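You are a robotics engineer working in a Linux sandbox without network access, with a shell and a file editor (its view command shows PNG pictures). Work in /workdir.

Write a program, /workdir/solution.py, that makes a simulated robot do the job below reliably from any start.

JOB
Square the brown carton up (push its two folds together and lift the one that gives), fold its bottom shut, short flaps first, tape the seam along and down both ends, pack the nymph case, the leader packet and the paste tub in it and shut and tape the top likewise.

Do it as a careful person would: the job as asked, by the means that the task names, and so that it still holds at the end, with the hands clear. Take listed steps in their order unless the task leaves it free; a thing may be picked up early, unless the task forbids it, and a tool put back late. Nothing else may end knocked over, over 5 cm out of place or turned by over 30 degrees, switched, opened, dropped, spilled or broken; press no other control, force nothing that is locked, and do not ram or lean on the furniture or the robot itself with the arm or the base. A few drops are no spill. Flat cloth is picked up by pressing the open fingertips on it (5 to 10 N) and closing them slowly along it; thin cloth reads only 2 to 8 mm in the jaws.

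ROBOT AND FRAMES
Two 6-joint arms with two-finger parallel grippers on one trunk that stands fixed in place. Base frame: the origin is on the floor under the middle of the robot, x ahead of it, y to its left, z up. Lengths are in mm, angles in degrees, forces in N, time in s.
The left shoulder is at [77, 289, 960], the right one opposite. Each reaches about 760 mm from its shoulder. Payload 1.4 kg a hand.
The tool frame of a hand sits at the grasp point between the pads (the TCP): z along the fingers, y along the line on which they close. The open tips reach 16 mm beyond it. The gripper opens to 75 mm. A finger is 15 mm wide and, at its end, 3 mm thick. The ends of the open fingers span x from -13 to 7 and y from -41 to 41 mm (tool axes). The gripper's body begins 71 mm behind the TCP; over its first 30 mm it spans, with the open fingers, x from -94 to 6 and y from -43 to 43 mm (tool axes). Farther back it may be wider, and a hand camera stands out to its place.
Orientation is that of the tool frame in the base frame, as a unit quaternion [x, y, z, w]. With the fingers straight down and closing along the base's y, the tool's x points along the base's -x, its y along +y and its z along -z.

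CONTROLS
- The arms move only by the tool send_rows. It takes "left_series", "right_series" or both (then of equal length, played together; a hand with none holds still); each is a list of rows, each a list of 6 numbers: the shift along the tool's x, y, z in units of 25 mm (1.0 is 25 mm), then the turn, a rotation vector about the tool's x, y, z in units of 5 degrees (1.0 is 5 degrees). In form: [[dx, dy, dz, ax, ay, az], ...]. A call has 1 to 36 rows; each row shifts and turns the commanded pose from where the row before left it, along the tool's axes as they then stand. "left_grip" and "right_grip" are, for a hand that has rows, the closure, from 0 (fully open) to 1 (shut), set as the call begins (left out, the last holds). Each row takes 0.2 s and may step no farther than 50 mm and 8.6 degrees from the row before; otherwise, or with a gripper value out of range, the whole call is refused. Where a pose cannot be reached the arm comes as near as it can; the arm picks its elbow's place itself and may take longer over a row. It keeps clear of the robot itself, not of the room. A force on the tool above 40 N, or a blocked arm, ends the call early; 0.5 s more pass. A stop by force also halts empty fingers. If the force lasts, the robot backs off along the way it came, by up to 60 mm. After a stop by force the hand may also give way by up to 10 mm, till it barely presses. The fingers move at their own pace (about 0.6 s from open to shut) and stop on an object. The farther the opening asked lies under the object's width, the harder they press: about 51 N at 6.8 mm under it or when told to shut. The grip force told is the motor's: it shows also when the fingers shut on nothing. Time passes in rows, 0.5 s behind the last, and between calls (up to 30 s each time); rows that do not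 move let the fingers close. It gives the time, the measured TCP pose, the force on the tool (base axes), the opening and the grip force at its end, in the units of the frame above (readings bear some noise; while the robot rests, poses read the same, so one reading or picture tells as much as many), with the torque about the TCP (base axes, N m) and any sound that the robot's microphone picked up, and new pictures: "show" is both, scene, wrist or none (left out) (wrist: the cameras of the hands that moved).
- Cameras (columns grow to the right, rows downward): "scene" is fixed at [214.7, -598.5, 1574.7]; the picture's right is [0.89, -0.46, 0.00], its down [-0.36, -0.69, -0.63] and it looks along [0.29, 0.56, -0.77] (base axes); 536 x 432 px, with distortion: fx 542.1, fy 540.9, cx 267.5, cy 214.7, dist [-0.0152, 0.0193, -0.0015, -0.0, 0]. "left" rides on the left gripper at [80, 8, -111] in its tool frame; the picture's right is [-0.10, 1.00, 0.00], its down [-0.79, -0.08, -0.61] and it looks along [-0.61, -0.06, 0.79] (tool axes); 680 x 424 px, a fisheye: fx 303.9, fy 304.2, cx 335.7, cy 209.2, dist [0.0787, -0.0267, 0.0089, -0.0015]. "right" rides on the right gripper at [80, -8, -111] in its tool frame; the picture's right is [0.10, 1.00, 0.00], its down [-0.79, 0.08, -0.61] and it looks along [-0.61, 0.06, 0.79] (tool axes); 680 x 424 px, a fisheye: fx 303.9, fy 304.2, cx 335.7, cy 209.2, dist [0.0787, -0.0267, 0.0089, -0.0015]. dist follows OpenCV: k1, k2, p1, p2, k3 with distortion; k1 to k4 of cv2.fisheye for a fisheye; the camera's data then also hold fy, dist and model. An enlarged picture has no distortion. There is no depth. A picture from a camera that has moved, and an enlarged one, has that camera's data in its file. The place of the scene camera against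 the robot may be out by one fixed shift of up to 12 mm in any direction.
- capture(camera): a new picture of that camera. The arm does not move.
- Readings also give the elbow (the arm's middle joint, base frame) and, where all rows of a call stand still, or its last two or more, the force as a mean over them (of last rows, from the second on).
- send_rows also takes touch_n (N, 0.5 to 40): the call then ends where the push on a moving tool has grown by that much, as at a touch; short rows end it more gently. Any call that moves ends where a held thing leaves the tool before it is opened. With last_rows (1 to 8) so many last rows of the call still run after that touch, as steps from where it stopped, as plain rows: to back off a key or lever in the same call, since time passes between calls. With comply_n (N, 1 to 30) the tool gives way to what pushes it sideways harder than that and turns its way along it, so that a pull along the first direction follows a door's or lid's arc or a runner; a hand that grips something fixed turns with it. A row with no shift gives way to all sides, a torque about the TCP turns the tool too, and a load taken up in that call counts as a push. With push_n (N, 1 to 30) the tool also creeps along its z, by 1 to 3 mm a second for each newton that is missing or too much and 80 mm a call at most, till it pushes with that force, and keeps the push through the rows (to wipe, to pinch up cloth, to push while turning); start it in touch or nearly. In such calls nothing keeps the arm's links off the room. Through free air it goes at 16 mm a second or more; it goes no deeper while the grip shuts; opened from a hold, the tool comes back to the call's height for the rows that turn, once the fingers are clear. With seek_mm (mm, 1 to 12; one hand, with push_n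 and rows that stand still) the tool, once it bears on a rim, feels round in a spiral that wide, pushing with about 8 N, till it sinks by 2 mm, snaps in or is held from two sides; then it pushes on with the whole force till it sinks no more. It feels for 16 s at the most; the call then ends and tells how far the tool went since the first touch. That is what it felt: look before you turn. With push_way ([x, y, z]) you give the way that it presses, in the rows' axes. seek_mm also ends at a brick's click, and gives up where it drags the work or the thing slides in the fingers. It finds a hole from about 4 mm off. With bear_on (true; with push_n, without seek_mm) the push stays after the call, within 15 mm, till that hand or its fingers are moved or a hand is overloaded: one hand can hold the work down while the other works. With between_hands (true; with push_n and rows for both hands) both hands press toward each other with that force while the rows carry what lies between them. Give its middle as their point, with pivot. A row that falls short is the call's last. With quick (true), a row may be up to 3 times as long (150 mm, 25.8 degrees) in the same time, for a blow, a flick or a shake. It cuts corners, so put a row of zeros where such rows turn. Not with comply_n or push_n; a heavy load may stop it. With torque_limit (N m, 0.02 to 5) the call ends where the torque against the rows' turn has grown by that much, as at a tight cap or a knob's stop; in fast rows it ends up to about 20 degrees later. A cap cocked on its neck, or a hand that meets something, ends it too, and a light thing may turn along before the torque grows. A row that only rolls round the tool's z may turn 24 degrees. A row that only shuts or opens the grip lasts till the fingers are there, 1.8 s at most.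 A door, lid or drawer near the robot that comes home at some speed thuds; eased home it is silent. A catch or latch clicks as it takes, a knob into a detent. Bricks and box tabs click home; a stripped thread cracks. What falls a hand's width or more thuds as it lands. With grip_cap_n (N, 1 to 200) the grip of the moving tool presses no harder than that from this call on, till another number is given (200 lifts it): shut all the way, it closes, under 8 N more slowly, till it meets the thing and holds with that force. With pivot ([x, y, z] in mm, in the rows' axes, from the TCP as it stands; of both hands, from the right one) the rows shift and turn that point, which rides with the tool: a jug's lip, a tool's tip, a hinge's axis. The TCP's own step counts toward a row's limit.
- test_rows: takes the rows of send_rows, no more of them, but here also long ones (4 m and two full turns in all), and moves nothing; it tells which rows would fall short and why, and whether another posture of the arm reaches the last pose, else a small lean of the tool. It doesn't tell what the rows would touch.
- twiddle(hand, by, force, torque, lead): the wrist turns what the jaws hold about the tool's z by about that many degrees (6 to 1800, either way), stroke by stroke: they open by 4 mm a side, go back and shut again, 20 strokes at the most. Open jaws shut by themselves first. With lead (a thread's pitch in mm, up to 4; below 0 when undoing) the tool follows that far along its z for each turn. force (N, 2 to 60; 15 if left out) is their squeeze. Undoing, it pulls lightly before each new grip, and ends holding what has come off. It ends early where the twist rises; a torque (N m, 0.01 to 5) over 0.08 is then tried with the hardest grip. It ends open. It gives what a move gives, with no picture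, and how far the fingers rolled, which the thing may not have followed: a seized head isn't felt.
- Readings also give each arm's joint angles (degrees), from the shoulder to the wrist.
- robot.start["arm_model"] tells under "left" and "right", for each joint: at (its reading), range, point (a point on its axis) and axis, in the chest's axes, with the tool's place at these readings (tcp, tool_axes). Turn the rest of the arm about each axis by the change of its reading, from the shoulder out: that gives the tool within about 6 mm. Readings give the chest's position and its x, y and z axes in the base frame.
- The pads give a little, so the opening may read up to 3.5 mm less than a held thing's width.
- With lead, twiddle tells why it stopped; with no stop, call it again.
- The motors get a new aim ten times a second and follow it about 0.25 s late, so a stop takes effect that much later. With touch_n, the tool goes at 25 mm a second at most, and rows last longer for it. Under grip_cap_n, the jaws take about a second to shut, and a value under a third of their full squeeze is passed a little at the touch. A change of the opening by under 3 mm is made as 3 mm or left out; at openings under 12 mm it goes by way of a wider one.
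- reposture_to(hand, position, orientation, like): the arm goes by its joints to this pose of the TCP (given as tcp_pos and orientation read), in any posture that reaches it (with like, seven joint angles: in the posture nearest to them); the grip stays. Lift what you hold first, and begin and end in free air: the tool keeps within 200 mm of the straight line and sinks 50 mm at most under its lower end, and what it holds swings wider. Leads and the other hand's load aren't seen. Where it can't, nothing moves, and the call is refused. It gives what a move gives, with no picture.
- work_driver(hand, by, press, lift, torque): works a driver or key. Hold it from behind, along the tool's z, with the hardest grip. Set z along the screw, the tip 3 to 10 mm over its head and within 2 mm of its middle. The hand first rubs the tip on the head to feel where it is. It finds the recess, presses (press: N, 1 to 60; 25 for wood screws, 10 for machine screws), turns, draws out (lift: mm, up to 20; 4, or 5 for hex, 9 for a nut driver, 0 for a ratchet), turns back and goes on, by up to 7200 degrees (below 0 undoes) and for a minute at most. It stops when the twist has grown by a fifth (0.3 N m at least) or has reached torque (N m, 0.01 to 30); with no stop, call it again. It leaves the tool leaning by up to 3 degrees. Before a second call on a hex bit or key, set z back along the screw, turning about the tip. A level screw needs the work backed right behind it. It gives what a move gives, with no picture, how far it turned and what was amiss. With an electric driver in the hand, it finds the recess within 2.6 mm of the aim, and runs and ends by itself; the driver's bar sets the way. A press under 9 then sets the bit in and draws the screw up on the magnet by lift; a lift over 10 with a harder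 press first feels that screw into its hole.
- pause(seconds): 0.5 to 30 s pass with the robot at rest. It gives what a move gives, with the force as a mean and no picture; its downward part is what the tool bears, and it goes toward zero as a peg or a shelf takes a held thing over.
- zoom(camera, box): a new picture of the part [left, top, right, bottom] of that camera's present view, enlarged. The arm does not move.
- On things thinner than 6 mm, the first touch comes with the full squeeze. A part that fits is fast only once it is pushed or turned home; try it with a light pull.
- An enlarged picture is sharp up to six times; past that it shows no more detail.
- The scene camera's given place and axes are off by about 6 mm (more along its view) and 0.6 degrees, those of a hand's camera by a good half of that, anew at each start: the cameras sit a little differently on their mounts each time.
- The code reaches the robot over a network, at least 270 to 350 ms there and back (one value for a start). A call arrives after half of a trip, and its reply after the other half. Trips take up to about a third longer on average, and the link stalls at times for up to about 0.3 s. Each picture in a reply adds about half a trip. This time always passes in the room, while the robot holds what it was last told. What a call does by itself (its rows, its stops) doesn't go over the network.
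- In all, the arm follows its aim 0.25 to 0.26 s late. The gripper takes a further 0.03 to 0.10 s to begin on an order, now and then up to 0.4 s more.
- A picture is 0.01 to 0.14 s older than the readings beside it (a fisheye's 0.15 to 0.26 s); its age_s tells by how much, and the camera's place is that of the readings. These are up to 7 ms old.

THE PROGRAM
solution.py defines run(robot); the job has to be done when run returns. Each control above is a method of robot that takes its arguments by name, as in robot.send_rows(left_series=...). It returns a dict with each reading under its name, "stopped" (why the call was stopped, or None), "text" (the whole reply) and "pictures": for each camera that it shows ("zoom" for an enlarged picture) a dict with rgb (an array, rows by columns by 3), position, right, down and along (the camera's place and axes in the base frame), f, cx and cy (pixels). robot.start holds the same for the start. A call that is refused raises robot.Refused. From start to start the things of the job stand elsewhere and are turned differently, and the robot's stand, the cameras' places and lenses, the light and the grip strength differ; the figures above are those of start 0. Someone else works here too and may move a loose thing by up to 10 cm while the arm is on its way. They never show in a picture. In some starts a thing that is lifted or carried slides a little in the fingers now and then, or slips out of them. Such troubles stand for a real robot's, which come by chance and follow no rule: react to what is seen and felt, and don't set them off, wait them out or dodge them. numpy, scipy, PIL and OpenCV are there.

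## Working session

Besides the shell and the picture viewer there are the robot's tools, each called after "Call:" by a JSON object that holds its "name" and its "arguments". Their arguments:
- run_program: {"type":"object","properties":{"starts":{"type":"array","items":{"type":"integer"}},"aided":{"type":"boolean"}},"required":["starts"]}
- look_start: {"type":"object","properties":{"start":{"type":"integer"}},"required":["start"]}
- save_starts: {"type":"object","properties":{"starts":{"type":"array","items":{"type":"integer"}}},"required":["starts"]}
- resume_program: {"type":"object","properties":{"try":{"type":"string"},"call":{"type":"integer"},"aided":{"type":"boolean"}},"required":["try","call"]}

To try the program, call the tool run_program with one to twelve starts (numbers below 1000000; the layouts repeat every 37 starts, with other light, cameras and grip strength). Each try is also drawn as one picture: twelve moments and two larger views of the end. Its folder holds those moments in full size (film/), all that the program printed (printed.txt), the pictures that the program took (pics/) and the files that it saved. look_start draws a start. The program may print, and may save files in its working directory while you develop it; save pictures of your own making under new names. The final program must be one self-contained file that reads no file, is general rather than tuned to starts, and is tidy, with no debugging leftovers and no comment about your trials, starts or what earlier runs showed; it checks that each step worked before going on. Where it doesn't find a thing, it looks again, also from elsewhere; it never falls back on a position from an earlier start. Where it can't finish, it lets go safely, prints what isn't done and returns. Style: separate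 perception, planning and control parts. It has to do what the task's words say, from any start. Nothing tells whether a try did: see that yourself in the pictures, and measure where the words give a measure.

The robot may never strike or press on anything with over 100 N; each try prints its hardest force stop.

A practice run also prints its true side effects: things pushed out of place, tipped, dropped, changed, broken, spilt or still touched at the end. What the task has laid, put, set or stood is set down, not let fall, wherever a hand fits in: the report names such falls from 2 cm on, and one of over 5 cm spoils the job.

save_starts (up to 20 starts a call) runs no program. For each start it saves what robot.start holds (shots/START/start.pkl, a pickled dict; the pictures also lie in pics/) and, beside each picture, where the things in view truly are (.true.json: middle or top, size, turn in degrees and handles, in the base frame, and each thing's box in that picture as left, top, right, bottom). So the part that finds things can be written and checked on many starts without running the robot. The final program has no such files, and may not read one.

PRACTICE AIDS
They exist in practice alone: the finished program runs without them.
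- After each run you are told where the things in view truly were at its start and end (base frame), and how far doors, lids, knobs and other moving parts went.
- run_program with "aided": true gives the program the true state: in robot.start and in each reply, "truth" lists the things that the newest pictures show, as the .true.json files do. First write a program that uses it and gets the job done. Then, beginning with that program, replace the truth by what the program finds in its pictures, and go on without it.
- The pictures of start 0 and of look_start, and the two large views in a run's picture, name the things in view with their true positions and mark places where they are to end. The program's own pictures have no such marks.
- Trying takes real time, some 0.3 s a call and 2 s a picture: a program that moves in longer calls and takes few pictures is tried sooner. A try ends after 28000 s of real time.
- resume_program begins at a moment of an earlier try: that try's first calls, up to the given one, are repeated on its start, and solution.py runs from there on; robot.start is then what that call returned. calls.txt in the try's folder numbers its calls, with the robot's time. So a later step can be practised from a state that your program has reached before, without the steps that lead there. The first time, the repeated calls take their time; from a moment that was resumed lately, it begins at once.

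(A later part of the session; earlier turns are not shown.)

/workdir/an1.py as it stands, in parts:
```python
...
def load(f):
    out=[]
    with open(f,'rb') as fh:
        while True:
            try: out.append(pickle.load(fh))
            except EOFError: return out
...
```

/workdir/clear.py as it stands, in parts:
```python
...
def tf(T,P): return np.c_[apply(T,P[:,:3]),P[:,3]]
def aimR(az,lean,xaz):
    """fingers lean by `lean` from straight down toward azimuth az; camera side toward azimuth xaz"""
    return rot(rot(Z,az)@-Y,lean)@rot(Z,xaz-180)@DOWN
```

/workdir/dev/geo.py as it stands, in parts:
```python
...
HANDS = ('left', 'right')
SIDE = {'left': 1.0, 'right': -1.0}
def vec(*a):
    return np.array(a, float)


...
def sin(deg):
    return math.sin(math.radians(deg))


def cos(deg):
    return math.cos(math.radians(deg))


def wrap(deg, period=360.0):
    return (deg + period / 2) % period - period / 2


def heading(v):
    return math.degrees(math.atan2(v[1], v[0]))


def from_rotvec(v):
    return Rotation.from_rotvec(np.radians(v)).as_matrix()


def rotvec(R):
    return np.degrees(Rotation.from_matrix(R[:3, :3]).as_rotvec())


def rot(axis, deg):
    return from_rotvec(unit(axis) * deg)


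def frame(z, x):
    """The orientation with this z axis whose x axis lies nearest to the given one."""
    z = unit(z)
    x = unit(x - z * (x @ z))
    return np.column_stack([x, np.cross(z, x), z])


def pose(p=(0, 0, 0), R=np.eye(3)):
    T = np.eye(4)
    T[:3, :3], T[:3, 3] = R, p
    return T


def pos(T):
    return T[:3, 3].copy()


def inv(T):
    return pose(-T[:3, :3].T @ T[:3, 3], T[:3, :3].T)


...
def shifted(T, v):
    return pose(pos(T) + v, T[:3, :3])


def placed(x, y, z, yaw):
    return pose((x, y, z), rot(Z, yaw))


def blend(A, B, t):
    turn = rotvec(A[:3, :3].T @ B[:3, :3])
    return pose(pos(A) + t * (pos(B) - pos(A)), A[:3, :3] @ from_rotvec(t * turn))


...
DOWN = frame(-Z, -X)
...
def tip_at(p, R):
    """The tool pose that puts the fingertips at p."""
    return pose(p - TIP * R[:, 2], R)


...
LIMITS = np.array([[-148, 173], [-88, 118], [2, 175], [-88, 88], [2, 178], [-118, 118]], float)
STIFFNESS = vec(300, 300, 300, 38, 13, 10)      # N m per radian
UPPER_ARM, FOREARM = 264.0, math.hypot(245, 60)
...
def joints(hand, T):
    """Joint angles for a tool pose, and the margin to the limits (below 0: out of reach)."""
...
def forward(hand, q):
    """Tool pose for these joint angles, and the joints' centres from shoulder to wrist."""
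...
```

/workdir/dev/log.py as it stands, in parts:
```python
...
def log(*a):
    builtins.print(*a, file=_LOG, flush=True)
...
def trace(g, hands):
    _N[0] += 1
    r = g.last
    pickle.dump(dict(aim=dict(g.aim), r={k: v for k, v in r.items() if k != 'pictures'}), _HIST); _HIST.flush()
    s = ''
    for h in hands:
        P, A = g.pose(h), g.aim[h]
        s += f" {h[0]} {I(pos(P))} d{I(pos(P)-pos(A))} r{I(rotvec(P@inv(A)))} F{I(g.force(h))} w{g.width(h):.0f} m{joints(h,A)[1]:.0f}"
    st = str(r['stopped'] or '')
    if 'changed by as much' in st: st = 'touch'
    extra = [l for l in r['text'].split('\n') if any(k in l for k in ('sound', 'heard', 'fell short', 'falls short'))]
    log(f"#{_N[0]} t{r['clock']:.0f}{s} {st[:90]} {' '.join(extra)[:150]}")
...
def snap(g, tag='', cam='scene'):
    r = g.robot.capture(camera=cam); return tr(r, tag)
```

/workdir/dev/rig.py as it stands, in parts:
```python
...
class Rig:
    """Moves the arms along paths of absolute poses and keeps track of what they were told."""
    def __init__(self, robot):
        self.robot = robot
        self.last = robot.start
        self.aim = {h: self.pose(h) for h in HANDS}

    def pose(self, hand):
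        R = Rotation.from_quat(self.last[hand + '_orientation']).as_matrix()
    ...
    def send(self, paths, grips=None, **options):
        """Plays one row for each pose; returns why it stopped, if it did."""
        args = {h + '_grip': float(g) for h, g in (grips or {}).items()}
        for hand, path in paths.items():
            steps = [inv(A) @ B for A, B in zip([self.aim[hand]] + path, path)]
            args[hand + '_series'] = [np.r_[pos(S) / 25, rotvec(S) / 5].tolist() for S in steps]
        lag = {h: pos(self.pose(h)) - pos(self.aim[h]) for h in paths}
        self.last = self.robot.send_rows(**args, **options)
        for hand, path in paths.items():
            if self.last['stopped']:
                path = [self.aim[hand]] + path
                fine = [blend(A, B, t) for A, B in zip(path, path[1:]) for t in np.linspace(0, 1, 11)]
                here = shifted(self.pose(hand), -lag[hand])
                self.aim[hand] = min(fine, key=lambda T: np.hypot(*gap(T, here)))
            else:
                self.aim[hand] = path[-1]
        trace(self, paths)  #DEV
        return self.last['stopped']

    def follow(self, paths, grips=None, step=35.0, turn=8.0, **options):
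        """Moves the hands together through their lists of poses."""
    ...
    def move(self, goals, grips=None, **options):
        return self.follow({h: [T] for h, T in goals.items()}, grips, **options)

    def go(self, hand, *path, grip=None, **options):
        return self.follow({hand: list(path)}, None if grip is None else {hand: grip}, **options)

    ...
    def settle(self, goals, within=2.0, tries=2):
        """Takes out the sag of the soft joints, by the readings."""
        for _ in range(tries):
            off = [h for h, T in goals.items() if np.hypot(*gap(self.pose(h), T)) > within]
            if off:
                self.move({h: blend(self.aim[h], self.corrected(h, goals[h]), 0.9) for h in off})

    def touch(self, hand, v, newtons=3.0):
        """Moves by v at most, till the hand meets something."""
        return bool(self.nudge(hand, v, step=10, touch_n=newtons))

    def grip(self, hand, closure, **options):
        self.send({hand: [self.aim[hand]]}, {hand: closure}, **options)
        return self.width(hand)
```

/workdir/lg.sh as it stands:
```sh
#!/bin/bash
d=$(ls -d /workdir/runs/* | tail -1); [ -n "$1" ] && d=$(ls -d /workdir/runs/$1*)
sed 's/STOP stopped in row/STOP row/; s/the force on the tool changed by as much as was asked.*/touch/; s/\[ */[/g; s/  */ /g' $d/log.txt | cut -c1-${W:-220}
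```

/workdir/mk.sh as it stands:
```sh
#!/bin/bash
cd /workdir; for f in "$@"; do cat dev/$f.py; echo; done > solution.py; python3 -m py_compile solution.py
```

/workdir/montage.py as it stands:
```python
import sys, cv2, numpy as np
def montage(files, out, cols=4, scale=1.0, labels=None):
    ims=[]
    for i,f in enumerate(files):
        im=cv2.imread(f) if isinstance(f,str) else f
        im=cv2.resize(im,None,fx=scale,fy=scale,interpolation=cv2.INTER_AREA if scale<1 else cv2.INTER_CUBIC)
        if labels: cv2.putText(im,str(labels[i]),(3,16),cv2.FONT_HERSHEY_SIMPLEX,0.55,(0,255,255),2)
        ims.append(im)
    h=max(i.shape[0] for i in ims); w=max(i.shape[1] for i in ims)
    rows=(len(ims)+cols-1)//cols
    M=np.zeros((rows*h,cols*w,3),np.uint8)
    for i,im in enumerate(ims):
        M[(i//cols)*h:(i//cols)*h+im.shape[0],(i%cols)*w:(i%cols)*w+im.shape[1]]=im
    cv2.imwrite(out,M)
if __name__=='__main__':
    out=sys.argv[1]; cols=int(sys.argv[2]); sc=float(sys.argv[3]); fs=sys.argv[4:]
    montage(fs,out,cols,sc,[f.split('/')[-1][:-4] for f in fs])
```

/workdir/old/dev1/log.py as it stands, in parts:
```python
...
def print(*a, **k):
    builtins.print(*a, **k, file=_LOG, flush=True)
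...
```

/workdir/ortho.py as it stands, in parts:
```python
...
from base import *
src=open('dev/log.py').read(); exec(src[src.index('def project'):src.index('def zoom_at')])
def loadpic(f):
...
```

```bash
cd /workdir; python3 - <<'EOF'
import pickle
for run in ('015','016'):
  f=open(f'runs/{run}_start20/hist.pkl','rb')
  while True:
    try: h=pickle.load(f)
    except EOFError: break
    if h['r']['stopped']: print(h['r']['stopped'])
EOF
./lg.sh 012 | tail -32 | cut -c1-130; tail -12 runs/012_start20/solution.py; python3 montage.py view/m.png 3 1 $(ls runs/016_start20/pics/*scene.png | sed -n '2,7p')
```

```text
stopped in row 3 (right hand): the held thing left the tool; the commanded pose is now the measured one
stopped in row 2 (right hand): the force on the tool passed its limit at 45 N (the readings are from after the stop); the commanded pose is now the measured one
5 0 [433. 245.1 734.4] [426.6 -90.7 735.3] [0.8 2.4 1.4] [2.5 -2.2 -1.2]
10 0 [434.9 243.8 735. ] [427.2 -88.6 737.2] [0.4 5.7 1.3] [-1.8 -6.9 -0.4]
12 6 [434.8 243.4 735.2] [425.9 -88.1 741.5] [-0.6 7.6 2.1] [0.1 -7.6 -2.2]
15 12 [434.8 242.4 735.4] [424.1 -86.6 748.5] [-2.5 10.1 2. ] [1.5 -9.7 -2.1]
15 24 [435. 242.2 735.4] [425.1 -85.4 762.2] [-2.5 10.1 1.2] [0.9 -9.9 -1.5]
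 T walls 10.9/10.9/169.1 | b l/r/f/b 0.0/-0.0/0.0/0.0 | t l/r/f/b 0.0/-0.0/0.2/0.0 | gun=[454, 415, 759] y0 t0
#14 t=26 l p=436,255,748 dp=1,6,-1 dr=1,0,0 F=-1,2,2 w=0 
#14 t=26 r p=429,-96,768 dp=-6,-8,-3 dr=-3,0,1 F=-2,-5,1 w=0 
#15 t=28 r p=429,-90,797 dp=-6,-17,-12 dr=-5,0,2 F=0,-10,0 w=0 
 T 30 walls 8.6/8.6/171.4 | b l/r/f/b 0.0/-0.0/0.0/0.0 | t l/r/f/b 0.0/-0.0/0.1/0.0 | gun=[454, 415, 759] y0 t0
#16 t=30 r p=429,-53,844 dp=-6,-18,-7 dr=-5,0,1 F=0,-13,10 w=0 
 T 55 walls 44.3/44.2/135.8 | b l/r/f/b 0.0/-0.0/0.0/0.0 | t l/r/f/b 0.0/-0.0/0.1/0.0 | gun=[454, 415, 759] y0 t0
#17 t=33 r p=430,47,886 dp=-5,7,12 dr=3,0,1 F=-2,-2,8 w=0 
 T 90 walls 93.1/93.1/86.9 | b l/r/f/b 0.0/-0.0/0.0/0.0 | t l/r/f/b 0.0/-0.0/0.1/0.0 | gun=[454, 415, 759] y0 t0
#18 t=37 r p=428,-45,851 dp=-7,-2,7 dr=0,2,0 F=1,-8,11 w=0 
 T back walls 48.8/48.8/131.2 | b l/r/f/b 0.0/-0.0/0.1/0.0 | t l/r/f/b 0.0/-0.0/0.1/0.0 | gun=[454, 415, 759] y0 t0
 T 10s walls 48.3/48.3/131.7 | b l/r/f/b 0.0/-0.0/0.1/0.0 | t l/r/f/b 0.0/-0.0/0.1/0.0 | gun=[454, 415, 759] y0 t0
#19 t=52 r p=424,85,869 dp=-11,1,3 dr=0,1,2 F=-5,-5,2 w=0 
 T 110 walls 127.4/127.4/52.6 | b l/r/f/b 0.0/-0.0/0.1/0.0 | t l/r/f/b 4.7/-0.0/0.1/-1.1 | gun=[454, 415, 759] y0 t0
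#20 t=55 r p=430,-44,840 dp=-5,0,-3 dr=-1,1,0 F=4,2,0 w=0 
 T back walls 69.2/69.2/110.8 | b l/r/f/b 0.0/-0.0/0.1/0.0 | t l/r/f/b 1.3/-0.0/0.1/-1.1 | gun=[454, 415, 759] y0 t0
 T 10s walls 69.2/69.2/110.8 | b l/r/f/b 0.0/-0.0/0.1/0.0 | t l/r/f/b 1.3/-0.0/0.1/-1.1 | gun=[454, 415, 759] y0 t0
#21 t=70 r p=422,90,851 dp=-13,-24,0 dr=-5,3,1 F=-2,-20,15 w=0 
 T 125 walls 135.0/135.0/45.0 | b l/r/f/b 0.0/-0.0/0.6/0.0 | t l/r/f/b 1.9/-0.0/0.1/-1.1 | gun=[454, 415, 759] y0 t0
#22 t=73 r p=429,-44,840 dp=-6,-1,-4 dr=-2,1,0 F=3,1,-1 w=0 
 T back walls 82.0/82.0/98.0 | b l/r/f/b 0.0/-0.0/0.6/0.0 | t l/r/f/b 1.3/-0.0/0.1/-1.1 | gun=[454, 415, 759] y0 t0
 T 10s walls 82.0/82.0/98.0 | b l/r/f/b 0.0/-0.0/0.6/0.0 | t l/r/f/b 1.3/-0.0/0.1/-1.1 | gun=[454, 415, 759] y0 t0
#23 t=88 r p=423,92,854 dp=-12,-48,26 dr=-5,4,1 F=5,-3,9 w=0 STOP row 11 (right hand): the force on the tool passed its limit at 5
 T 140 walls 135.0/135.0/45.0 | b l/r/f/b 0.0/-0.0/0.6/0.0 | t l/r/f/b 1.8/-0.0/0.4/-1.0 | gun=[454, 415, 759] y0 t0
#24 t=92 r p=426,-86,880 dp=-9,-43,36 dr=-6,5,1 F=4,0,0 w=0 
 T back walls 87.2/87.2/92.8 | b l/r/f/b 0.0/-0.0/0.6/0.0 | t l/r/f/b 1.3/-0.0/0.4/-1.0 | gun=[454, 415, 759] y0 t0
 T 10s walls 87.2/87.2/92.8 | b l/r/f/b 0.0/-0.0/0.6/0.0 | t l/r/f/b 1.3/-0.0/0.4/-1.0 | gun=[454, 415, 759] y0 t0
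        g.play({'right':[at('right',arc(b,130)) for b in np.linspace(prev,a,6)[1:]]}); prev=a
        g.snap(a)
    return arc,at

def run(robot):
    g=Rig(robot)
    arc,at=square_exp(g,vec(435,180,730),(30,55))
    for top in (90,110,125,140):
        g.play({'right':[at('right',arc(b,130)) for b in np.linspace(50,top,12)[1:]]}); g.snap(top)
        g.play({'right':[at('right',arc(b,130)) for b in np.linspace(top,50,12)[1:]]}); g.snap('back')
        robot.pause(seconds=10); g.snap('10s')
```

View /workdir/view/m.png

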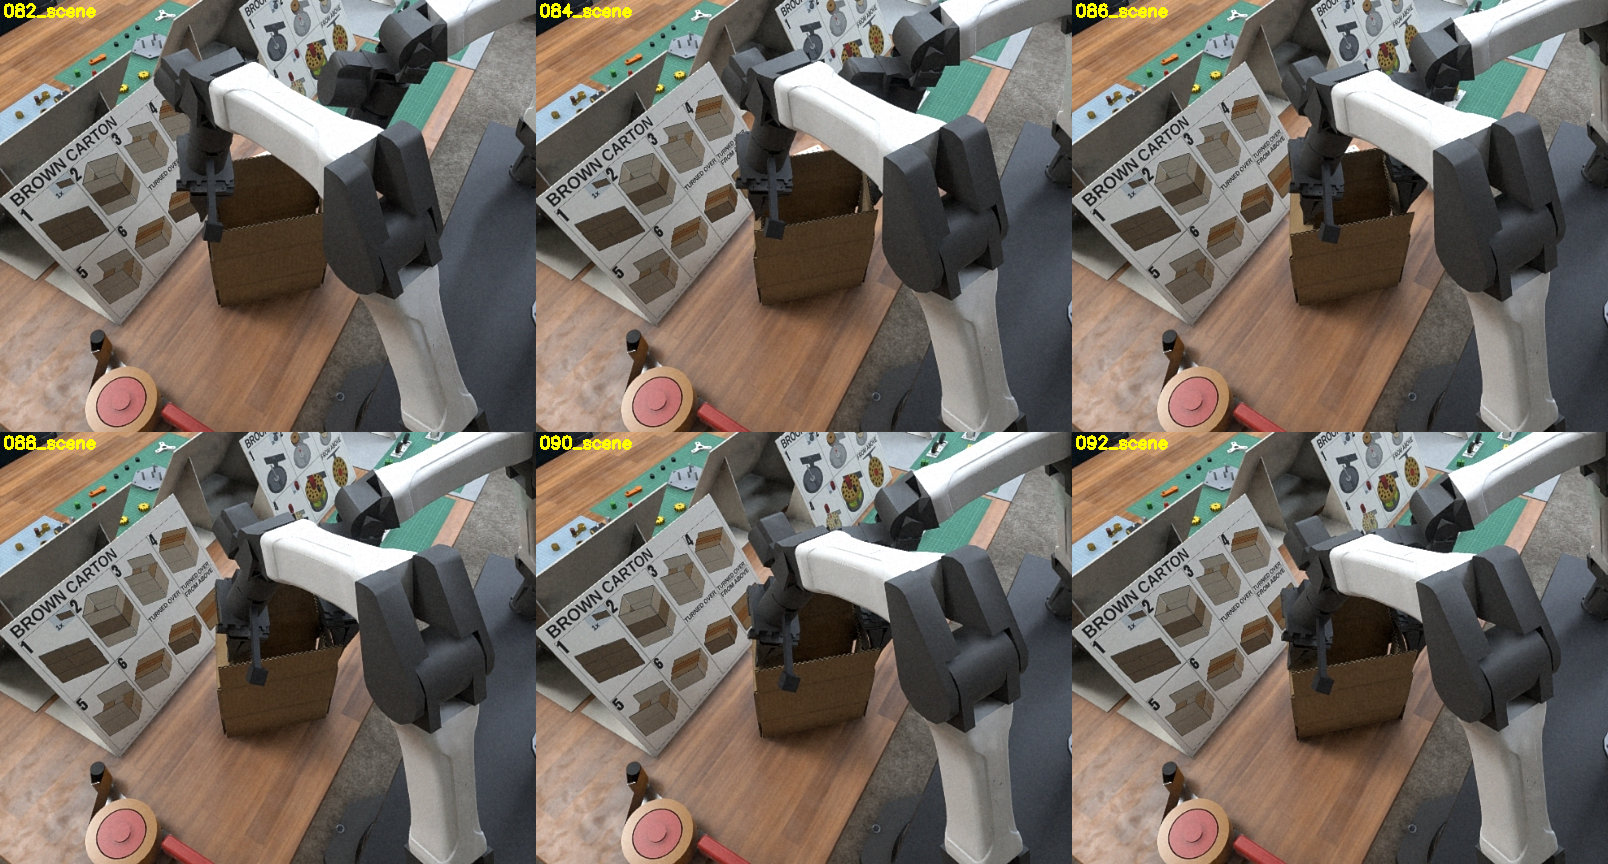

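```bash
cd /workdir; cat > an2.py <<'EOF'
from clear import *
import pickle,glob
def load(run):
    f=open(glob.glob(f'/workdir/runs/{run}*/hist.pkl')[0],'rb'); out=[]
    while True:
        try: out.append(pickle.load(f))
        except EOFError: return out
def meas(r,h): return pose(r[h+'_tcp_pos'],Rotation.from_quat(r[h+'_orientation']).as_matrix())
def jac(h,q):
    T=forward(h,q)[0]; J=np.zeros((6,6))
    for i in range(6):
        U=forward(h,q+0.01*np.eye(6)[i])[0]; J[:3,i]=(pos(U)-pos(T))/1000/np.radians(.01); J[3:,i]=rotvec(U@inv(T))/.01
    return J
if __name__=='__main__':
  D=[]
  for run,n in (('016',9),('014',99)):
    for e in load(run)[:n]:
        for h in HANDS:
            r=e['r']; q=joints(h,meas(r,h))[0]; qa=joints(h,e['aim'][h])[0]
            tau=jac(h,q).T@np.r_[r[h+'_force'],r[h+'_moment']]
            D.append(np.r_[q-qa,tau])
  D=np.array(D)
  np.set_printoptions(precision=2)
  for i in range(6):
    x=np.radians(D[:,i]); y=D[:,6+i]; k=np.polyfit(x,y,1); print(i+1,k,np.std(y-np.polyval(k,x)),'range',np.degrees(x).min(),np.degrees(x).max())
  print(D[:18])
EOF
python3 an2.py
```

```text
1 [49.43 -0.22] 0.6030891325501984 range -0.41227524683485234 0.4154803095336099
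2 [168.62   0.42] 1.6435018563798567 range -2.9484261133700755 0.25137498940244996
3 [-0.6  -0.34] 1.5394510281973484 range -0.45245202660973405 2.763595160930379
4 [11.43  0.11] 0.46817830527479176 range -3.8950987110918263 10.317251125780103
5 [13.46  0.02] 0.10171429480303691 range -5.366763687788293 9.001409073727316
6 [ 5.7  -0.03] 0.08311350536753682 range -3.6870985534391854 1.1558050333675318
[[ -0.02   0.01  -0.01   0.     0.    -0.02   0.17   0.11   0.01  -0.09  -0.16   0.02]
 [ -0.18  -0.05  -0.45   0.52  -0.13  -0.12  -0.36  -0.45  -0.87  -0.54   0.16  -0.07]
 [  0.08  -1.41   2.76  -2.08  -0.49   0.56   0.37   0.46   0.74   0.65  -0.17   0.08]
 [  0.05  -0.48   0.55   0.35   0.4   -2.2   -0.24   0.32   0.75   0.49   0.15  -0.11]
 [ -0.01  -0.3    1.08   0.37   0.25  -0.28  -0.06  -1.14  -1.49  -0.92   0.08  -0.12]
 [  0.21  -0.79   0.57   2.07   0.19  -0.7    0.19  -0.54  -0.29   0.07  -0.08  -0.05]
 [  0.02  -0.43   0.95   0.27   0.48  -0.47  -0.11   0.18   0.87   0.91   0.09   0.02]
 [  0.15  -0.88   1.21   1.5   -0.06  -0.82  -0.14   0.45   1.13   0.8    0.13  -0.14]
 [ -0.04  -0.57   1.18   0.08   0.36  -0.41  -0.41   0.27   0.78   0.72   0.14   0.02]
 [ -0.07  -0.75   1.1    0.94  -0.44  -1.     0.02   0.36   0.93   0.64   0.1   -0.14]
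 [ -0.15  -0.48   1.38  -1.56   1.8   -1.68  -1.68  -0.13  -0.09  -0.02   0.61  -0.16]
 [ -0.02  -1.06   1.51   2.49  -0.62  -0.62   0.27   0.1    1.31   1.19  -0.02  -0.21]
 [ -0.3   -0.68   0.93  -1.4    3.8   -2.59  -1.58  -2.57  -2.5   -0.92   0.91  -0.32]
 [  0.14  -1.33   1.86   5.6   -1.42  -1.06   0.42  -1.84   0.68   1.81  -0.28  -0.28]
 [ -0.05  -1.43   0.82  -3.03   5.48  -2.24  -1.96  -5.79  -4.53  -1.03   1.37  -0.42]
 [  0.13  -1.48   1.5    8.82  -2.55  -1.6    0.11  -4.65  -1.27   1.55  -0.39  -0.12]
 [ -0.23  -1.73   0.29  -3.9    9.    -3.03  -2.77  -8.07  -5.33  -0.62   2.1   -0.56]
 [  0.01  -2.95   1.05  10.32  -5.37  -1.6   -0.05 -13.08  -5.52   2.28  -1.36  -0.29]]
```

```bash
cd /workdir; python3 - <<'EOF'
s=open('dev/geo.py').read()
s=s.replace("vec(300, 300, 300, 38, 13, 10) ","vec(300, 250, 250, 13, 13, 7)   ")
open('dev/geo.py','w').write(s)
s=open('dev/rig.py').read()
s=s.replace("""            if self.last['stopped']:
                path""","""            if 'is now the measured one' in (self.last['stopped'] or ''):
                self.aim[hand] = self.pose(hand)
            elif self.last['stopped']:
                path""")
s=s.replace("""    def touch(self""","""    def track(self, paths, gain=0.8, effort=1.0, step=15.0):
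        \"\"\"Goes through the poses call by call; each command leads by what the load has cost so far.\"\"\"
        most = effort * vec(1.0, 2.5, 2.5, 12, 10, 8)
        for k in range(max(map(len, paths.values()))):
            aims = {}
            for h, path in paths.items():
                goal = path[min(k, len(path) - 1)]
                lead = joints(h, self.aim[h])[0] - joints(h, self.pose(h))[0]
                self.lead[h] += gain * (np.clip(lead, -most, most) - self.lead[h])
                aims[h] = forward(h, joints(h, goal)[0] + self.lead[h])[0]
            stopped = self.move(aims, step=step)
            if stopped:
                return stopped
        return None

    def touch(self""")
s=s.replace("""        self.aim = {h: self.pose(h) for h in HANDS}
""","""        self.aim = {h: self.pose(h) for h in HANDS}
        self.lead = {h: np.zeros(6) for h in HANDS}
""")
open('dev/rig.py','w').write(s)
s=open('dev/log.py').read()
s=s.replace("    if 'changed by as much' in st: st = 'touch'","    if 'changed by as much' in st: st = 'touch' + ('M' if 'measured' in st else '')")
s+='''
def aimR(az,lean,xaz):
    return rot(rot(Z,az)@-Y,lean)@rot(Z,xaz-180)@DOWN
def leanR(lx,ly,xaz): return from_rotvec(vec(ly,-lx,0))@rot(Z,xaz-180)@DOWN
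def standing(T,z=846):
    for a,b in (('c','c back wall'),('c left wall','c right wall')):
        if a in T and b in T:
            c=(vec(*T[a]['centre'])+vec(*T[b]['centre']))/2
            yaw=T['c']['yaw'] if 'c' in T else heading(vec(*T[a]['centre'])-vec(*T[b]['centre']))
            return placed(c[0],c[1],z,wrap(yaw-45,180)+45)
'''
open('dev/log.py','w').write(s)
EOF
cat > dev/x.py <<'EOF'
def run(robot):
    g=Rig(robot)
    T=snap(g); c=vec(*T['c']['centre']); B=c+vec(0,-100,0)
    R=rot(X,35)@DOWN
    def arc(a,r=120): return tip_at(B+vec(0,-r*cos(a),r*sin(a))+5*vec(0,-sin(a),-cos(a)),R)
    g.go('right',arc(70))
    for hold in (0.5,5,20,0.5,0.5):
        g.track({'right':[arc(a) for a in (90,105,120,130,132)]},effort=0.8); snap(g,'in')
        robot.pause(seconds=hold)
        g.go('right',*[arc(a) for a in (120,100,80,65)],step=20); g.lead['right']*=0; snap(g,hold)
EOF
./mk.sh geo log rig x
```

```text
(no output)
```

Call:
{"name": "resume_program", "arguments": {"try": "012_start20", "call": 43, "aided": true}}

```text
start 20: the program ran to its end; ended at 187 s after 47 calls; force stops 0; side effects: none; picture: runs/017_start20/film.png
truly, at the start (base frame, mm): brown carton middle [435.0, 180.0, 732.0], turned -90.0 degrees; nymph case middle [571.0, -183.0, 743.0], turned -118.0 degrees; brown carton inside top [395.0, 180.0, 803.0], turned -90.0 degrees; leader packet middle [448.0, -245.0, 744.0], turned -86.0 degrees; paste tub middle [355.0, -228.0, 746.0], turned 38.0 degrees; spool nut middle [460.0, -555.0, 775.0], turned -90.0 degrees; reel spool middle [460.0, -555.0, 759.0], turned -130.0 degrees; reel frame middle [466.0, -555.0, 754.0], turned -90.0 degrees; scrap tray middle [460.0, -355.0, 741.0], turned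 -87.0 degrees; brown carton front bottom flap middle [354.0, 180.0, 732.0], turned to 0.0 degrees (shut 90.0, open 0.0); brown carton left bottom flap middle [358.0, 210.0, 738.0], turned to 0.0 degrees (shut 90.0, open 0.0); brown carton back bottom flap middle [354.0, 40.0, 741.0], turned to 0.0 degrees (shut 90.0, open 0.0); brown carton right bottom flap middle [358.0, 10.0, 734.0], turned to -0.0 degrees (shut 90.0, open 0.0); brown carton left wall middle [435.0, 210.0, 738.0], turned to 2.0 degrees (shut 90.0, open 0.0); brown carton back wall middle [435.0, 40.0, 741.0], turned to 178.0 degrees (shut 90.0, open 0.0); brown carton right wall middle [435.0, 10.0, 734.0], turned to 2.0 degrees (shut 90.0, open 0.0)
truly, at the end (base frame, mm): brown carton middle [415.0, 145.0, 732.0], turned -94.0 degrees; nymph case middle [571.0, -183.0, 743.0], turned -118.0 degrees; leader packet middle [448.0, -245.0, 744.0], turned -86.0 degrees; paste tub middle [355.0, -228.0, 746.0], turned 38.0 degrees; brown carton left wall middle [422.0, 250.0, 804.0], turned to 92.2 degrees (shut 90.0, open 0.0); brown carton left top flap middle [500.0, 243.0, 804.0], turned to 1.4 degrees (shut 90.0, open 0.0); brown carton right wall middle [408.0, 46.0, 804.0], turned to 92.2 degrees (shut 90.0, open 0.0); brown carton right top flap middle [485.0, 41.0, 804.0], turned to -0.0 degrees (shut 90.0, open 0.0); brown carton left bottom flap middle [345.0, 255.0, 804.0], turned to -0.0 degrees (shut 90.0, open 0.0); brown carton right bottom flap middle [331.0, 52.0, 804.0], turned to -0.0 degrees (shut 90.0, open 0.0); red tape gun middle [454.0, 415.0, 759.0], turned 0.0 degrees; brown carton front bottom flap middle [334.0, 151.0, 732.0], turned to 0.6 degrees (shut 90.0, open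 0.0); brown carton back wall middle [415.0, 151.0, 875.0], turned to 87.8 degrees (shut 90.0, open 0.0); brown carton back top flap middle [497.0, 145.0, 876.0], turned to -0.9 degrees (shut 90.0, open 0.0); brown carton back bottom flap middle [334.0, 157.0, 875.0], turned to 0.0 degrees (shut 90.0, open 0.0); carton leaflet middle [699.0, 110.0, 863.0], turned -90.0 degrees
truly, parts that move: brown carton front bottom flap turns from 90 (shut) to 0 (open) degrees: 0 at the start, 0 to 0.6 on the way, 0.6 at the end; brown carton left bottom flap turns from 90 (shut) to 0 (open) degrees: 0 at the start, 0 to 0 on the way, -0 at the end; brown carton back bottom flap turns from 90 (shut) to 0 (open) degrees: 0 at the start, 0 to 0 on the way, 0 at the end; brown carton right bottom flap turns from 90 (shut) to 0 (open) degrees: -0 at the start, -0 to -0 on the way, -0 at the end; brown carton left wall turns from 90 (shut) to 0 (open) degrees: 2 at the start, 2 to 135 on the way, 92.2 at the end; brown carton back wall turns from 90 (shut) to 0 (open) degrees: 178 at the start, 45 to 178 on the way, 87.8 at the end; brown carton right wall turns from 90 (shut) to 0 (open) degrees: 2 at the start, 2 to 135 on the way, 92.2 at the end; brown carton left top flap turns from 90 (shut) to 0 (open) degrees: 1.3 at the start, 1.3 to 2.6 on the way, 1.4 at the end
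```

```bash
cd /workdir; W=130 ./lg.sh
```

```text
 T walls 87/87/93 | b l/r/f/b 0/-0/1/0 | t l/r/f/b 1/-0/-/-1 | c=417,133,732 y-95 t0 | gun=454,415,759 y0 t0
#1 t105 r 413,-27,856 d-4,-5,-1 r-1,1,1 F2,2,0 w0 m51 
#2 t107 r 418,23,870 d-2,0,4 r1,0,1 F-1,-2,0 w0 m52 
#3 t108 r 419,52,865 d0,0,5 r1,-1,1 F-3,-2,0 w0 m51 
#4 t109 r 415,72,848 d-2,-7,2 r-1,0,1 F-4,-7,2 w0 m50 
#5 t110 r 412,84,839 d-6,-19,1 r-4,2,1 F-4,-15,8 w0 m53 
#6 t111 r 411,87,838 d-10,-30,0 r-6,3,0 F-2,-19,15 w0 m54 
 T in walls 135/135/45 | b l/r/f/b 0/-0/1/0 | t l/r/f/b 2/-0/-/-1 | c=413,119,744 y-95 t7 | gun=454,415,759 y0 t0
#7 t116 r 417,-32,850 d0,0,-2 r0,1,-1 F3,1,0 w0 m52 
 T 0.5 walls 91/91/89 | b l/r/f/b 0/-0/1/0 | t l/r/f/b 1/-0/-/-1 | c=417,135,732 y-94 t0 | gun=454,415,759 y0 t0
#8 t118 r 418,21,872 d1,2,5 r1,-1,1 F-3,-2,0 w0 m50 
#9 t120 r 417,51,863 d1,2,5 r1,-1,1 F-3,-2,0 w0 m50 
#10 t121 r 414,71,849 d-1,-6,2 r-1,0,1 F-4,-6,2 w0 m50 
#11 t122 r 411,84,838 d-7,-18,0 r-4,1,1 F-4,-14,6 w0 m52 
#12 t123 r 410,87,836 d-11,-28,-2 r-6,3,1 F-4,-20,13 w0 m53 
 T in walls 135/135/45 | b l/r/f/b 0/-0/1/0 | t l/r/f/b 2/-0/-/-1 | c=412,122,745 y-95 t7 | gun=454,415,759 y0 t0
#13 t132 r 417,-32,850 d0,-1,-1 r0,0,0 F3,1,0 w0 m52 
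 T 5 walls 92/92/88 | b l/r/f/b -0/-0/1/0 | t l/r/f/b 1/-0/-/-1 | c=417,144,732 y-94 t0 | gun=454,415,759 y0 t0
#14 t134 r 419,21,872 d2,2,6 r1,-1,1 F-3,-2,1 w0 m50 
#15 t136 r 415,50,863 d0,1,6 r1,-1,1 F-3,-3,0 w0 m50 
#16 t137 r 415,72,848 d-2,-7,3 r-1,0,1 F-4,-6,0 w0 m50 
#17 t138 r 411,85,837 d-6,-17,0 r-3,1,1 F-4,-14,7 w0 m53 
#18 t139 r 411,88,836 d-11,-27,-1 r-6,3,0 F-5,-20,14 w0 m53 
 T in walls 135/135/45 | b l/r/f/b -0/-0/1/0 | t l/r/f/b 2/-0/-/-1 | c=411,124,745 y-95 t8 | gun=454,415,759 y0 t0
#19 t163 r 418,-31,852 d0,0,0 r0,0,0 F3,2,-1 w0 m52 
 T 20 walls 92/92/88 | b l/r/f/b -0/-0/1/0 | t l/r/f/b 1/-0/-/-1 | c=416,143,732 y-94 t0 | gun=454,415,759 y0 t0
#20 t165 r 418,21,871 d1,3,6 r1,-1,1 F-4,-1,0 w0 m51 
#21 t167 r 418,50,863 d2,2,5 r1,-1,1 F-3,-2,0 w0 m49 
#22 t168 r 414,71,847 d-2,-6,1 r-1,0,1 F-4,-7,2 w0 m50 
#23 t169 r 412,85,837 d-6,-17,-1 r-4,1,1 F-4,-12,5 w0 m52 
#24 t170 r 411,87,836 d-11,-28,-3 r-6,3,0 F-2,-16,11 w0 m54 
 T in walls 135/135/45 | b l/r/f/b -0/-0/1/0 | t l/r/f/b 2/-0/-/-1 | c=410,124,745 y-96 t8 | gun=454,415,759 y0 t0
#25 t175 r 417,-31,852 d0,0,0 r0,0,0 F3,1,-2 w0 m52 
 T 0.5 walls 92/92/88 | b l/r/f/b -0/-0/1/0 | t l/r/f/b 1/-0/-/-1 | c=416,144,732 y-94 t0 | gun=454,415,759 y0 t0
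#26 t177 r 417,21,870 d0,2,5 r1,-1,1 F-4,-2,0 w0 m51 
#27 t178 r 417,50,864 d0,2,6 r1,-1,1 F-3,-3,1 w0 m49 
#28 t180 r 415,71,848 d-2,-6,2 r-1,-1,1 F-4,-6,2 w0 m50 
#29 t181 r 412,85,837 d-6,-16,0 r-3,1,1 F-3,-12,6 w0 m52 
#30 t182 r 411,88,836 d-10,-26,-2 r-6,3,1 F-3,-18,11 w0 m54 
 T in walls 135/135/45 | b l/r/f/b -0/-0/1/0 | t l/r/f/b 3/-0/-/-1 | c=410,124,745 y-95 t8 | gun=454,415,759 y0 t0
#31 t187 r 418,-30,851 d2,2,0 r0,0,0 F3,1,-2 w0 m52 
 T 0.5 walls 92/92/88 | b l/r/f/b -0/-0/1/0 | t l/r/f/b 1/-0/-/-1 | c=415,145,732 y-94 t0 | gun=454,415,759 y0 t0
```

```bash
cd /workdir
cat > dev/x.py <<'EOF'
def lying_frame(T):
    c=T['c']; yaw=c['yaw']+180; w=T.get('c left wall',{'now':87})['now']
    l=rot(Z,yaw)@X; a=np.cross(l,Z)
    return pose(vec(*c['centre'])+68*Z+l*70*cos(w)*-1,np.column_stack([l,-Z,-a]))
def run(robot):
    g=Rig(robot)
    g.move({'left':shifted(g.aim['left'],vec(0,40,130)),'right':shifted(g.aim['right'],vec(0,-40,80))})
    g.move({'left':pose((250,420,1000),DOWN),'right':pose((300,-150,1000),DOWN)})
    T=snap(g); L=lying_frame(T)
    G=pose((-30,-68,84),frame(vec(1,0,-1),vec(-1,0,-1)))
    hinge=pose((0,-68,46))
    bent=lambda b: hinge@pose(R=rot(X,b))@inv(hinge)
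    G0=pose(pos(G),rot(X,15)@G[:3,:3])
    back=pose((0,0,-70))
    g.go('right',shifted(L@G0@back,vec(0,0,60)),L@G0@back,grip=0.2)
    g.go('right',L@G0,step=20); g.settle({'right':L@G0}); 
    g.go('right',L@bent(15)@G,grip=1,step=5); snap(g)
    C=placed(420,60,846,45)
    up=shifted(L,vec(0,10,50))
    g.go('right',up@bent(15)@G,step=10); snap(g)
    path=[blend(up,shifted(C,vec(0,0,25)),t)@bent(15-15*t)@G for t in np.linspace(0,1,8)]
    g.go('right',*path,step=20,turn=5); snap(g)
    g.go('right',C@G,step=8)
    g.grip('right',0.5); g.go('right',g.aim['right']@pose((0,0,-120))); T=snap(g)
    C=standing(T); log(pos(C))
    RS={'right':leanR(12,0,90),'left':leanR(8,-12,88)}; off={'right':25,'left':25}
    def short(h,a,r=52):
        d=r*sin(a)-5*cos(a); z=r*cos(a)+5*sin(a)
        return C@tip_at(vec(SIDE[h]*(98-d),off[h],42+z),RS[h])
    g.move({h:shifted(short(h,-20),vec(0,0,50)) for h in HANDS},{'left':1,'right':1})
    g.move({h:short(h,-20) for h in HANDS},step=15); snap(g)
    for a in (10,35,60,85,110,130,140):
        g.track({h:[short(h,a)] for h in HANDS}); snap(g,a)
    for k in range(3):
        g.follow({h:[short(h,a) for a in (110,80,55)] for h in HANDS},step=15); snap(g,'out')
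        g.track({h:[short(h,a) for a in (100,130,140)] for h in HANDS}); snap(g,'in')
    g.follow({h:[short(h,a) for a in (110,80,55)]+[shifted(short(h,55),vec(0,0,70))] for h in HANDS},step=15)
    g.move({'left':pose((250,420,1000),DOWN),'right':pose((300,-150,1000),DOWN)}); T=snap(g); log(pos(standing(T)))
EOF
./mk.sh geo log rig x; tail -1 runs/017_start20/calls.txt
```

```text
90 186.9 s capture
```

Call:
{"name": "resume_program", "arguments": {"try": "017_start20", "call": 90, "aided": true}}

```text
start 20: the program ran to its end; ended at 261 s after 54 calls; force stops 0; side effects: none; picture: runs/018_start20/film.png
truly, at the start (base frame, mm): brown carton middle [435.0, 180.0, 732.0], turned -90.0 degrees; nymph case middle [571.0, -183.0, 743.0], turned -118.0 degrees; brown carton inside top [395.0, 180.0, 803.0], turned -90.0 degrees; leader packet middle [448.0, -245.0, 744.0], turned -86.0 degrees; paste tub middle [355.0, -228.0, 746.0], turned 38.0 degrees; spool nut middle [460.0, -555.0, 775.0], turned -90.0 degrees; reel spool middle [460.0, -555.0, 759.0], turned -130.0 degrees; reel frame middle [466.0, -555.0, 754.0], turned -90.0 degrees; scrap tray middle [460.0, -355.0, 741.0], turned -87.0 degrees; brown carton front bottom flap middle [354.0, 180.0, 732.0], turned to 0.0 degrees (shut 90.0, open 0.0); brown carton left bottom flap middle [358.0, 210.0, 738.0], turned to 0.0 degrees (shut 90.0, open 0.0); brown carton back bottom flap middle [354.0, 40.0, 741.0], turned to 0.0 degrees (shut 90.0, open 0.0); brown carton right bottom flap middle [358.0, 10.0, 734.0], turned to -0.0 degrees (shut 90.0, open 0.0); brown carton left wall middle [435.0, 210.0, 738.0], turned to 2.0 degrees (shut 90.0, open 0.0); brown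 carton back wall middle [435.0, 40.0, 741.0], turned to 178.0 degrees (shut 90.0, open 0.0); brown carton right wall middle [435.0, 10.0, 734.0], turned to 2.0 degrees (shut 90.0, open 0.0)
truly, at the end (base frame, mm): brown carton middle [429.0, 166.0, 846.0], turned -138.0 degrees; nymph case middle [571.0, -183.0, 743.0], turned -118.0 degrees; leader packet middle [448.0, -245.0, 744.0], turned -86.0 degrees; paste tub middle [355.0, -228.0, 746.0], turned 38.0 degrees; brown carton right bottom flap middle [400.0, 44.0, 924.0], turned to 0.8 degrees (shut 90.0, open 0.0); brown carton right wall middle [400.0, 44.0, 846.0], turned to 88.4 degrees (shut 90.0, open 0.0); brown carton front bottom flap middle [429.0, 167.0, 928.0], turned to -1.4 degrees (shut 90.0, open 0.0); brown carton back bottom flap middle [523.0, 57.0, 928.0], turned to -1.4 degrees (shut 90.0, open 0.0); brown carton right top flap middle [400.0, 44.0, 769.0], turned to -0.0 degrees (shut 90.0, open 0.0); red tape gun middle [454.0, 415.0, 759.0], turned 0.0 degrees; brown carton back wall middle [523.0, 57.0, 846.0], turned to 91.6 degrees (shut 90.0, open 0.0); brown carton left bottom flap middle [539.0, 170.0, 920.0], turned to 26.7 degrees (shut 90.0, open 0.0); brown carton front top flap middle [429.0, 166.0, 765.0], turned to 0.6 degrees (shut 90.0, open 0.0); scrap tray middle [460.0, -355.0, 741.0], turned -87.0 degrees; brown carton back top flap middle [522.0, 58.0, 765.0], turned to 1.0 degrees (shut 90.0, open 0.0); brown carton left wall middle [552.0, 180.0, 846.0], turned to 88.4 degrees (shut 90.0, open 0.0)
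truly, parts that move: brown carton front bottom flap turns from 90 (shut) to 0 (open) degrees: 0 at the start, -1.4 to 1 on the way, -1.4 at the end; brown carton left bottom flap turns from 90 (shut) to 0 (open) degrees: 0 at the start, 0 to 26.7 on the way, 26.7 at the end; brown carton back bottom flap turns from 90 (shut) to 0 (open) degrees: 0 at the start, -12.6 to 0.1 on the way, -1.4 at the end; brown carton right bottom flap turns from 90 (shut) to 0 (open) degrees: -0 at the start, -0 to 6.3 on the way, 0.8 at the end; brown carton left wall turns from 90 (shut) to 0 (open) degrees: 2 at the start, 2 to 135 on the way, 88.4 at the end; brown carton back wall turns from 90 (shut) to 0 (open) degrees: 178 at the start, 45 to 178 on the way, 91.6 at the end; brown carton right wall turns from 90 (shut) to 0 (open) degrees: 2 at the start, 2 to 135 on the way, 88.4 at the end; brown carton left top flap turns from 90 (shut) to 0 (open) degrees: 1.3 at the start, 1.2 to 2.6 on the way, 1.2 at the end
```

```bash
cd /workdir; W=130 ./lg.sh | sed 's/| gun.*//'
```

```text
#1 t189 l 441,303,872 d4,-3,-6 r-1,0,1 F1,0,-1 w0 m19 r 423,-69,929 d4,1,-2 r1,-1,0 F0,0,-1 w0 m34 
#2 t191 l 254,417,996 d4,-3,-4 r-2,0,1 F1,0,0 w0 m8 r 301,-148,999 d1,2,-1 r2,-1,1 F3,1,1 w0 m7 
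 T walls 92/92/88 | b l/r/f/b -0/-0/1/0 | t l/r/f/b 1/-0/-/-1 | c=415,145,732 y-94 t0 
#3 t196 r 277,74,884 d-1,-3,3 r1,0,0 F-1,-1,3 w60 m13 
#4 t198 r 328,122,877 d-1,-1,9 r2,-1,0 F-2,-1,0 w60 m19 
#5 t199 r 329,125,868 d-2,0,8 r2,-1,0 F0,-2,2 w60 m21 
#6 t200 r 330,125,892 d0,1,14 r0,-4,1 F2,2,0 w3 m21 
 T walls 93/93/87 | b l/r/f/b -0/-0/1/-13 | t l/r/f/b 1/-0/-/-1 | c=413,145,732 y-93 t0 
#7 t203 r 328,133,930 d-3,-1,2 r0,-1,1 F1,0,-3 w3 m32 
 T walls 92/92/88 | b l/r/f/b -0/-0/1/-1 | t l/r/f/b 1/-0/-/-1 | c=372,158,759 y-93 t15 
#8 t208 r 448,-12,959 d1,-2,4 r0,-2,0 F-2,-2,-2 w2 m69 
 T walls 79/79/101 | b l/r/f/b -0/-0/1/-2 | t l/r/f/b 1/-0/1/-1 | c=394,129,874 y-136 t89
#9 t211 r 444,-13,932 d-3,-4,2 r-1,0,0 F0,0,0 w2 m72 
#10 t212 r 445,-11,932 d-2,-2,2 r0,0,0 F-3,-1,-1 w37 m72 
#11 t214 r 392,-68,1019 d5,2,4 r1,-2,0 F1,0,1 w37 m58 
 T walls 79/79/101 | b l/r/f/b -0/-0/1/-1 | t l/r/f/b -/-0/1/-1 | c=390,127,846 y-137 t90 
[428.5 66.5 846. ]
#12 t218 l 497,164,1002 d1,-4,2 r-2,0,1 F-4,2,-2 w0 m7 r 321,-2,1003 d0,-2,3 r1,-2,1 F-1,-2,-1 w0 m19 
#13 t219 l 508,174,967 d13,6,16 r2,-4,0 F0,2,16 w0 m21 r 318,-3,954 d-3,-4,3 r0,0,1 F1,0,1 w0 m28 
 T walls 79/79/101 | b l/r/f/b 0/-0/1/-1 | t l/r/f/b 1/-0/-2/2 | c=405,132,856 y-137 t91
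#14 t221 l 487,157,965 d22,11,22 r3,-7,-1 F-1,2,24 w0 m21 r 342,20,956 d0,-1,4 r1,-1,1 F-3,-2,0 w0 m27 
 T 10 walls 80/80/100 | b l/r/f/b 9/2/1/-1 | t l/r/f/b 1/-0/-5/6 | c=399,123,849 y-137 t90
#15 t223 l 442,126,936 d2,-1,5 r0,-1,-1 F-1,1,0 w0 m22 r 354,33,949 d-2,-2,4 r0,-1,1 F-2,-2,0 w0 m25 
 T 35 walls 89/89/91 | b l/r/f/b 27/1/-1/-1 | t l/r/f/b 1/-0/0/1 | c=403,142,846 y-140 t90
#16 t225 l 438,121,928 d-4,-2,2 r-2,3,-1 F4,-2,1 w0 m28 r 366,43,933 d-5,-3,4 r0,0,1 F-3,-2,0 w0 m26 
 T 60 walls 89/89/91 | b l/r/f/b 27/2/-1/-1 | t l/r/f/b 1/-0/0/1 | c=415,154,846 y-139 t90
#17 t226 l 439,121,927 d0,0,0 r0,0,0 F0,1,-1 w0 m26 r 366,44,933 d0,0,0 r0,0,0 F-2,-3,-1 w0 m26 stopped in row 1 (left hand): the 
 T 85 walls 89/89/91 | b l/r/f/b 27/2/-1/-1 | t l/r/f/b 1/-0/0/1 | c=415,154,846 y-139 t90
#18 t228 l 438,120,923 d-5,2,33 r-2,5,0 F2,-1,2 w0 m38 r 366,43,922 d-9,-8,33 r-1,1,0 F0,0,2 w0 m28 
 T 110 walls 89/89/91 | b l/r/f/b 27/2/-1/-1 | t l/r/f/b 1/-0/0/1 | c=418,156,846 y-138 t90
#19 t230 l 468,113,907 d-6,1,32 r-2,5,0 F2,-1,1 w0 m50 r 371,48,892 d-7,-5,38 r0,0,0 F-2,-2,14 w0 m28 
 T 130 walls 89/89/91 | b l/r/f/b 27/6/-1/-1 | t l/r/f/b 1/-0/0/1 | c=419,157,846 y-138 t90
#20 t231 l 474,117,896 d-9,0,33 r-3,5,0 F0,1,2 w0 m53 r 370,47,889 d-3,0,47 r1,-1,0 F-4,-5,25 w0 m28 
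 T 140 walls 89/89/91 | b l/r/f/b 27/4/-1/-1 | t l/r/f/b 1/-0/1/1 | c=419,157,846 y-138 t90
#21 t234 l 453,128,971 d3,3,34 r-2,3,1 F-4,1,-1 w0 m27 r 363,39,965 d-4,-3,27 r0,0,0 F0,1,-1 w0 m27 
 T out walls 89/89/91 | b l/r/f/b 27/2/-1/-1 | t l/r/f/b 1/-0/1/1 | c=423,161,846 y-138 t90
#22 t236 l 463,114,949 d-10,13,38 r-1,8,0 F5,-1,2 w0 m47 r 373,49,927 d-12,-10,44 r-1,1,0 F1,0,1 w0 m28 
#23 t237 l 470,120,928 d-14,10,38 r-1,8,-1 F3,-2,0 w0 m53 r 371,48,894 d-13,-11,41 r-1,2,0 F2,1,2 w0 m28 
#24 t239 l 472,125,912 d-16,8,40 r-2,8,0 F0,0,1 w0 m54 r 373,50,892 d-7,-4,47 r0,0,0 F2,0,7 w0 m28 
 T in walls 89/89/91 | b l/r/f/b 27/5/-1/-1 | t l/r/f/b 1/-0/1/1 | c=423,161,846 y-138 t90
#25 t242 l 450,136,980 d0,10,43 r-1,6,1 F-3,2,-1 w0 m27 r 359,36,977 d-8,-6,39 r-1,1,0 F0,0,-1 w0 m27 
 T out walls 89/89/91 | b l/r/f/b 27/1/-1/-1 | t l/r/f/b 1/-0/1/1 | c=423,162,846 y-138 t90
#26 t244 l 464,117,955 d-13,15,41 r0,10,-1 F3,0,1 w0 m48 r 380,55,928 d-14,-12,43 r-1,2,0 F-1,-1,2 w0 m28 
#27 t245 l 468,125,932 d-18,12,40 r-1,10,-1 F3,-1,1 w0 m53 r 374,50,893 d-14,-11,39 r-2,2,0 F3,2,2 w0 m28 
#28 t246 l 470,130,920 d-20,12,43 r-2,10,0 F0,0,0 w0 m54 r 375,51,892 d-6,-4,46 r1,0,0 F1,2,6 w0 m28 
 T in walls 88/88/92 | b l/r/f/b 27/1/-1/-1 | t l/r/f/b 1/-0/1/1 | c=429,166,846 y-138 t90
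#29 t249 l 448,138,986 d-2,13,48 r-1,8,0 F-4,2,-2 w0 m27 r 359,36,976 d-7,-6,39 r-1,1,0 F0,1,-1 w0 m27 
 T out walls 88/88/92 | b l/r/f/b 27/1/-1/-1 | t l/r/f/b 1/-0/1/1 | c=429,166,846 y-138 t90
#30 t251 l 462,118,956 d-16,15,41 r0,11,-2 F4,0,1 w0 m48 r 379,56,926 d-14,-11,42 r-1,2,0 F-1,1,2 w0 m28 
#31 t253 l 468,126,932 d-18,13,40 r-1,10,-1 F2,-2,1 w0 m53 r 373,50,893 d-13,-10,40 r-1,2,0 F2,1,0 w0 m28 
#32 t254 l 470,131,920 d-19,12,43 r-1,10,0 F0,0,1 w0 m54 r 374,50,891 d-6,-4,47 r1,0,0 F1,1,5 w0 m28 
 T in walls 88/88/92 | b l/r/f/b 27/1/-1/-1 | t l/r/f/b 1/-0/1/1 | c=429,166,846 y-138 t90
#33 t257 l 446,140,997 d-4,15,-10 r-1,9,0 F2,0,1 w0 m10 r 361,37,1009 d-6,-6,2 r0,0,0 F-2,-2,-2 w0 m10 
#34 t260 l 274,400,1010 d24,-20,10 r-1,6,-6 F2,0,1 w0 m8 r 300,-137,1004 d0,13,4 r1,1,-5 F3,1,0 w0 m7 
 T walls 88/88/92 | b l/r/f/b 27/1/-1/-1 | t l/r/f/b -/-0/-/1 | c=429,166,846 y-138 t90 
[476. 111.5 846. ]
```

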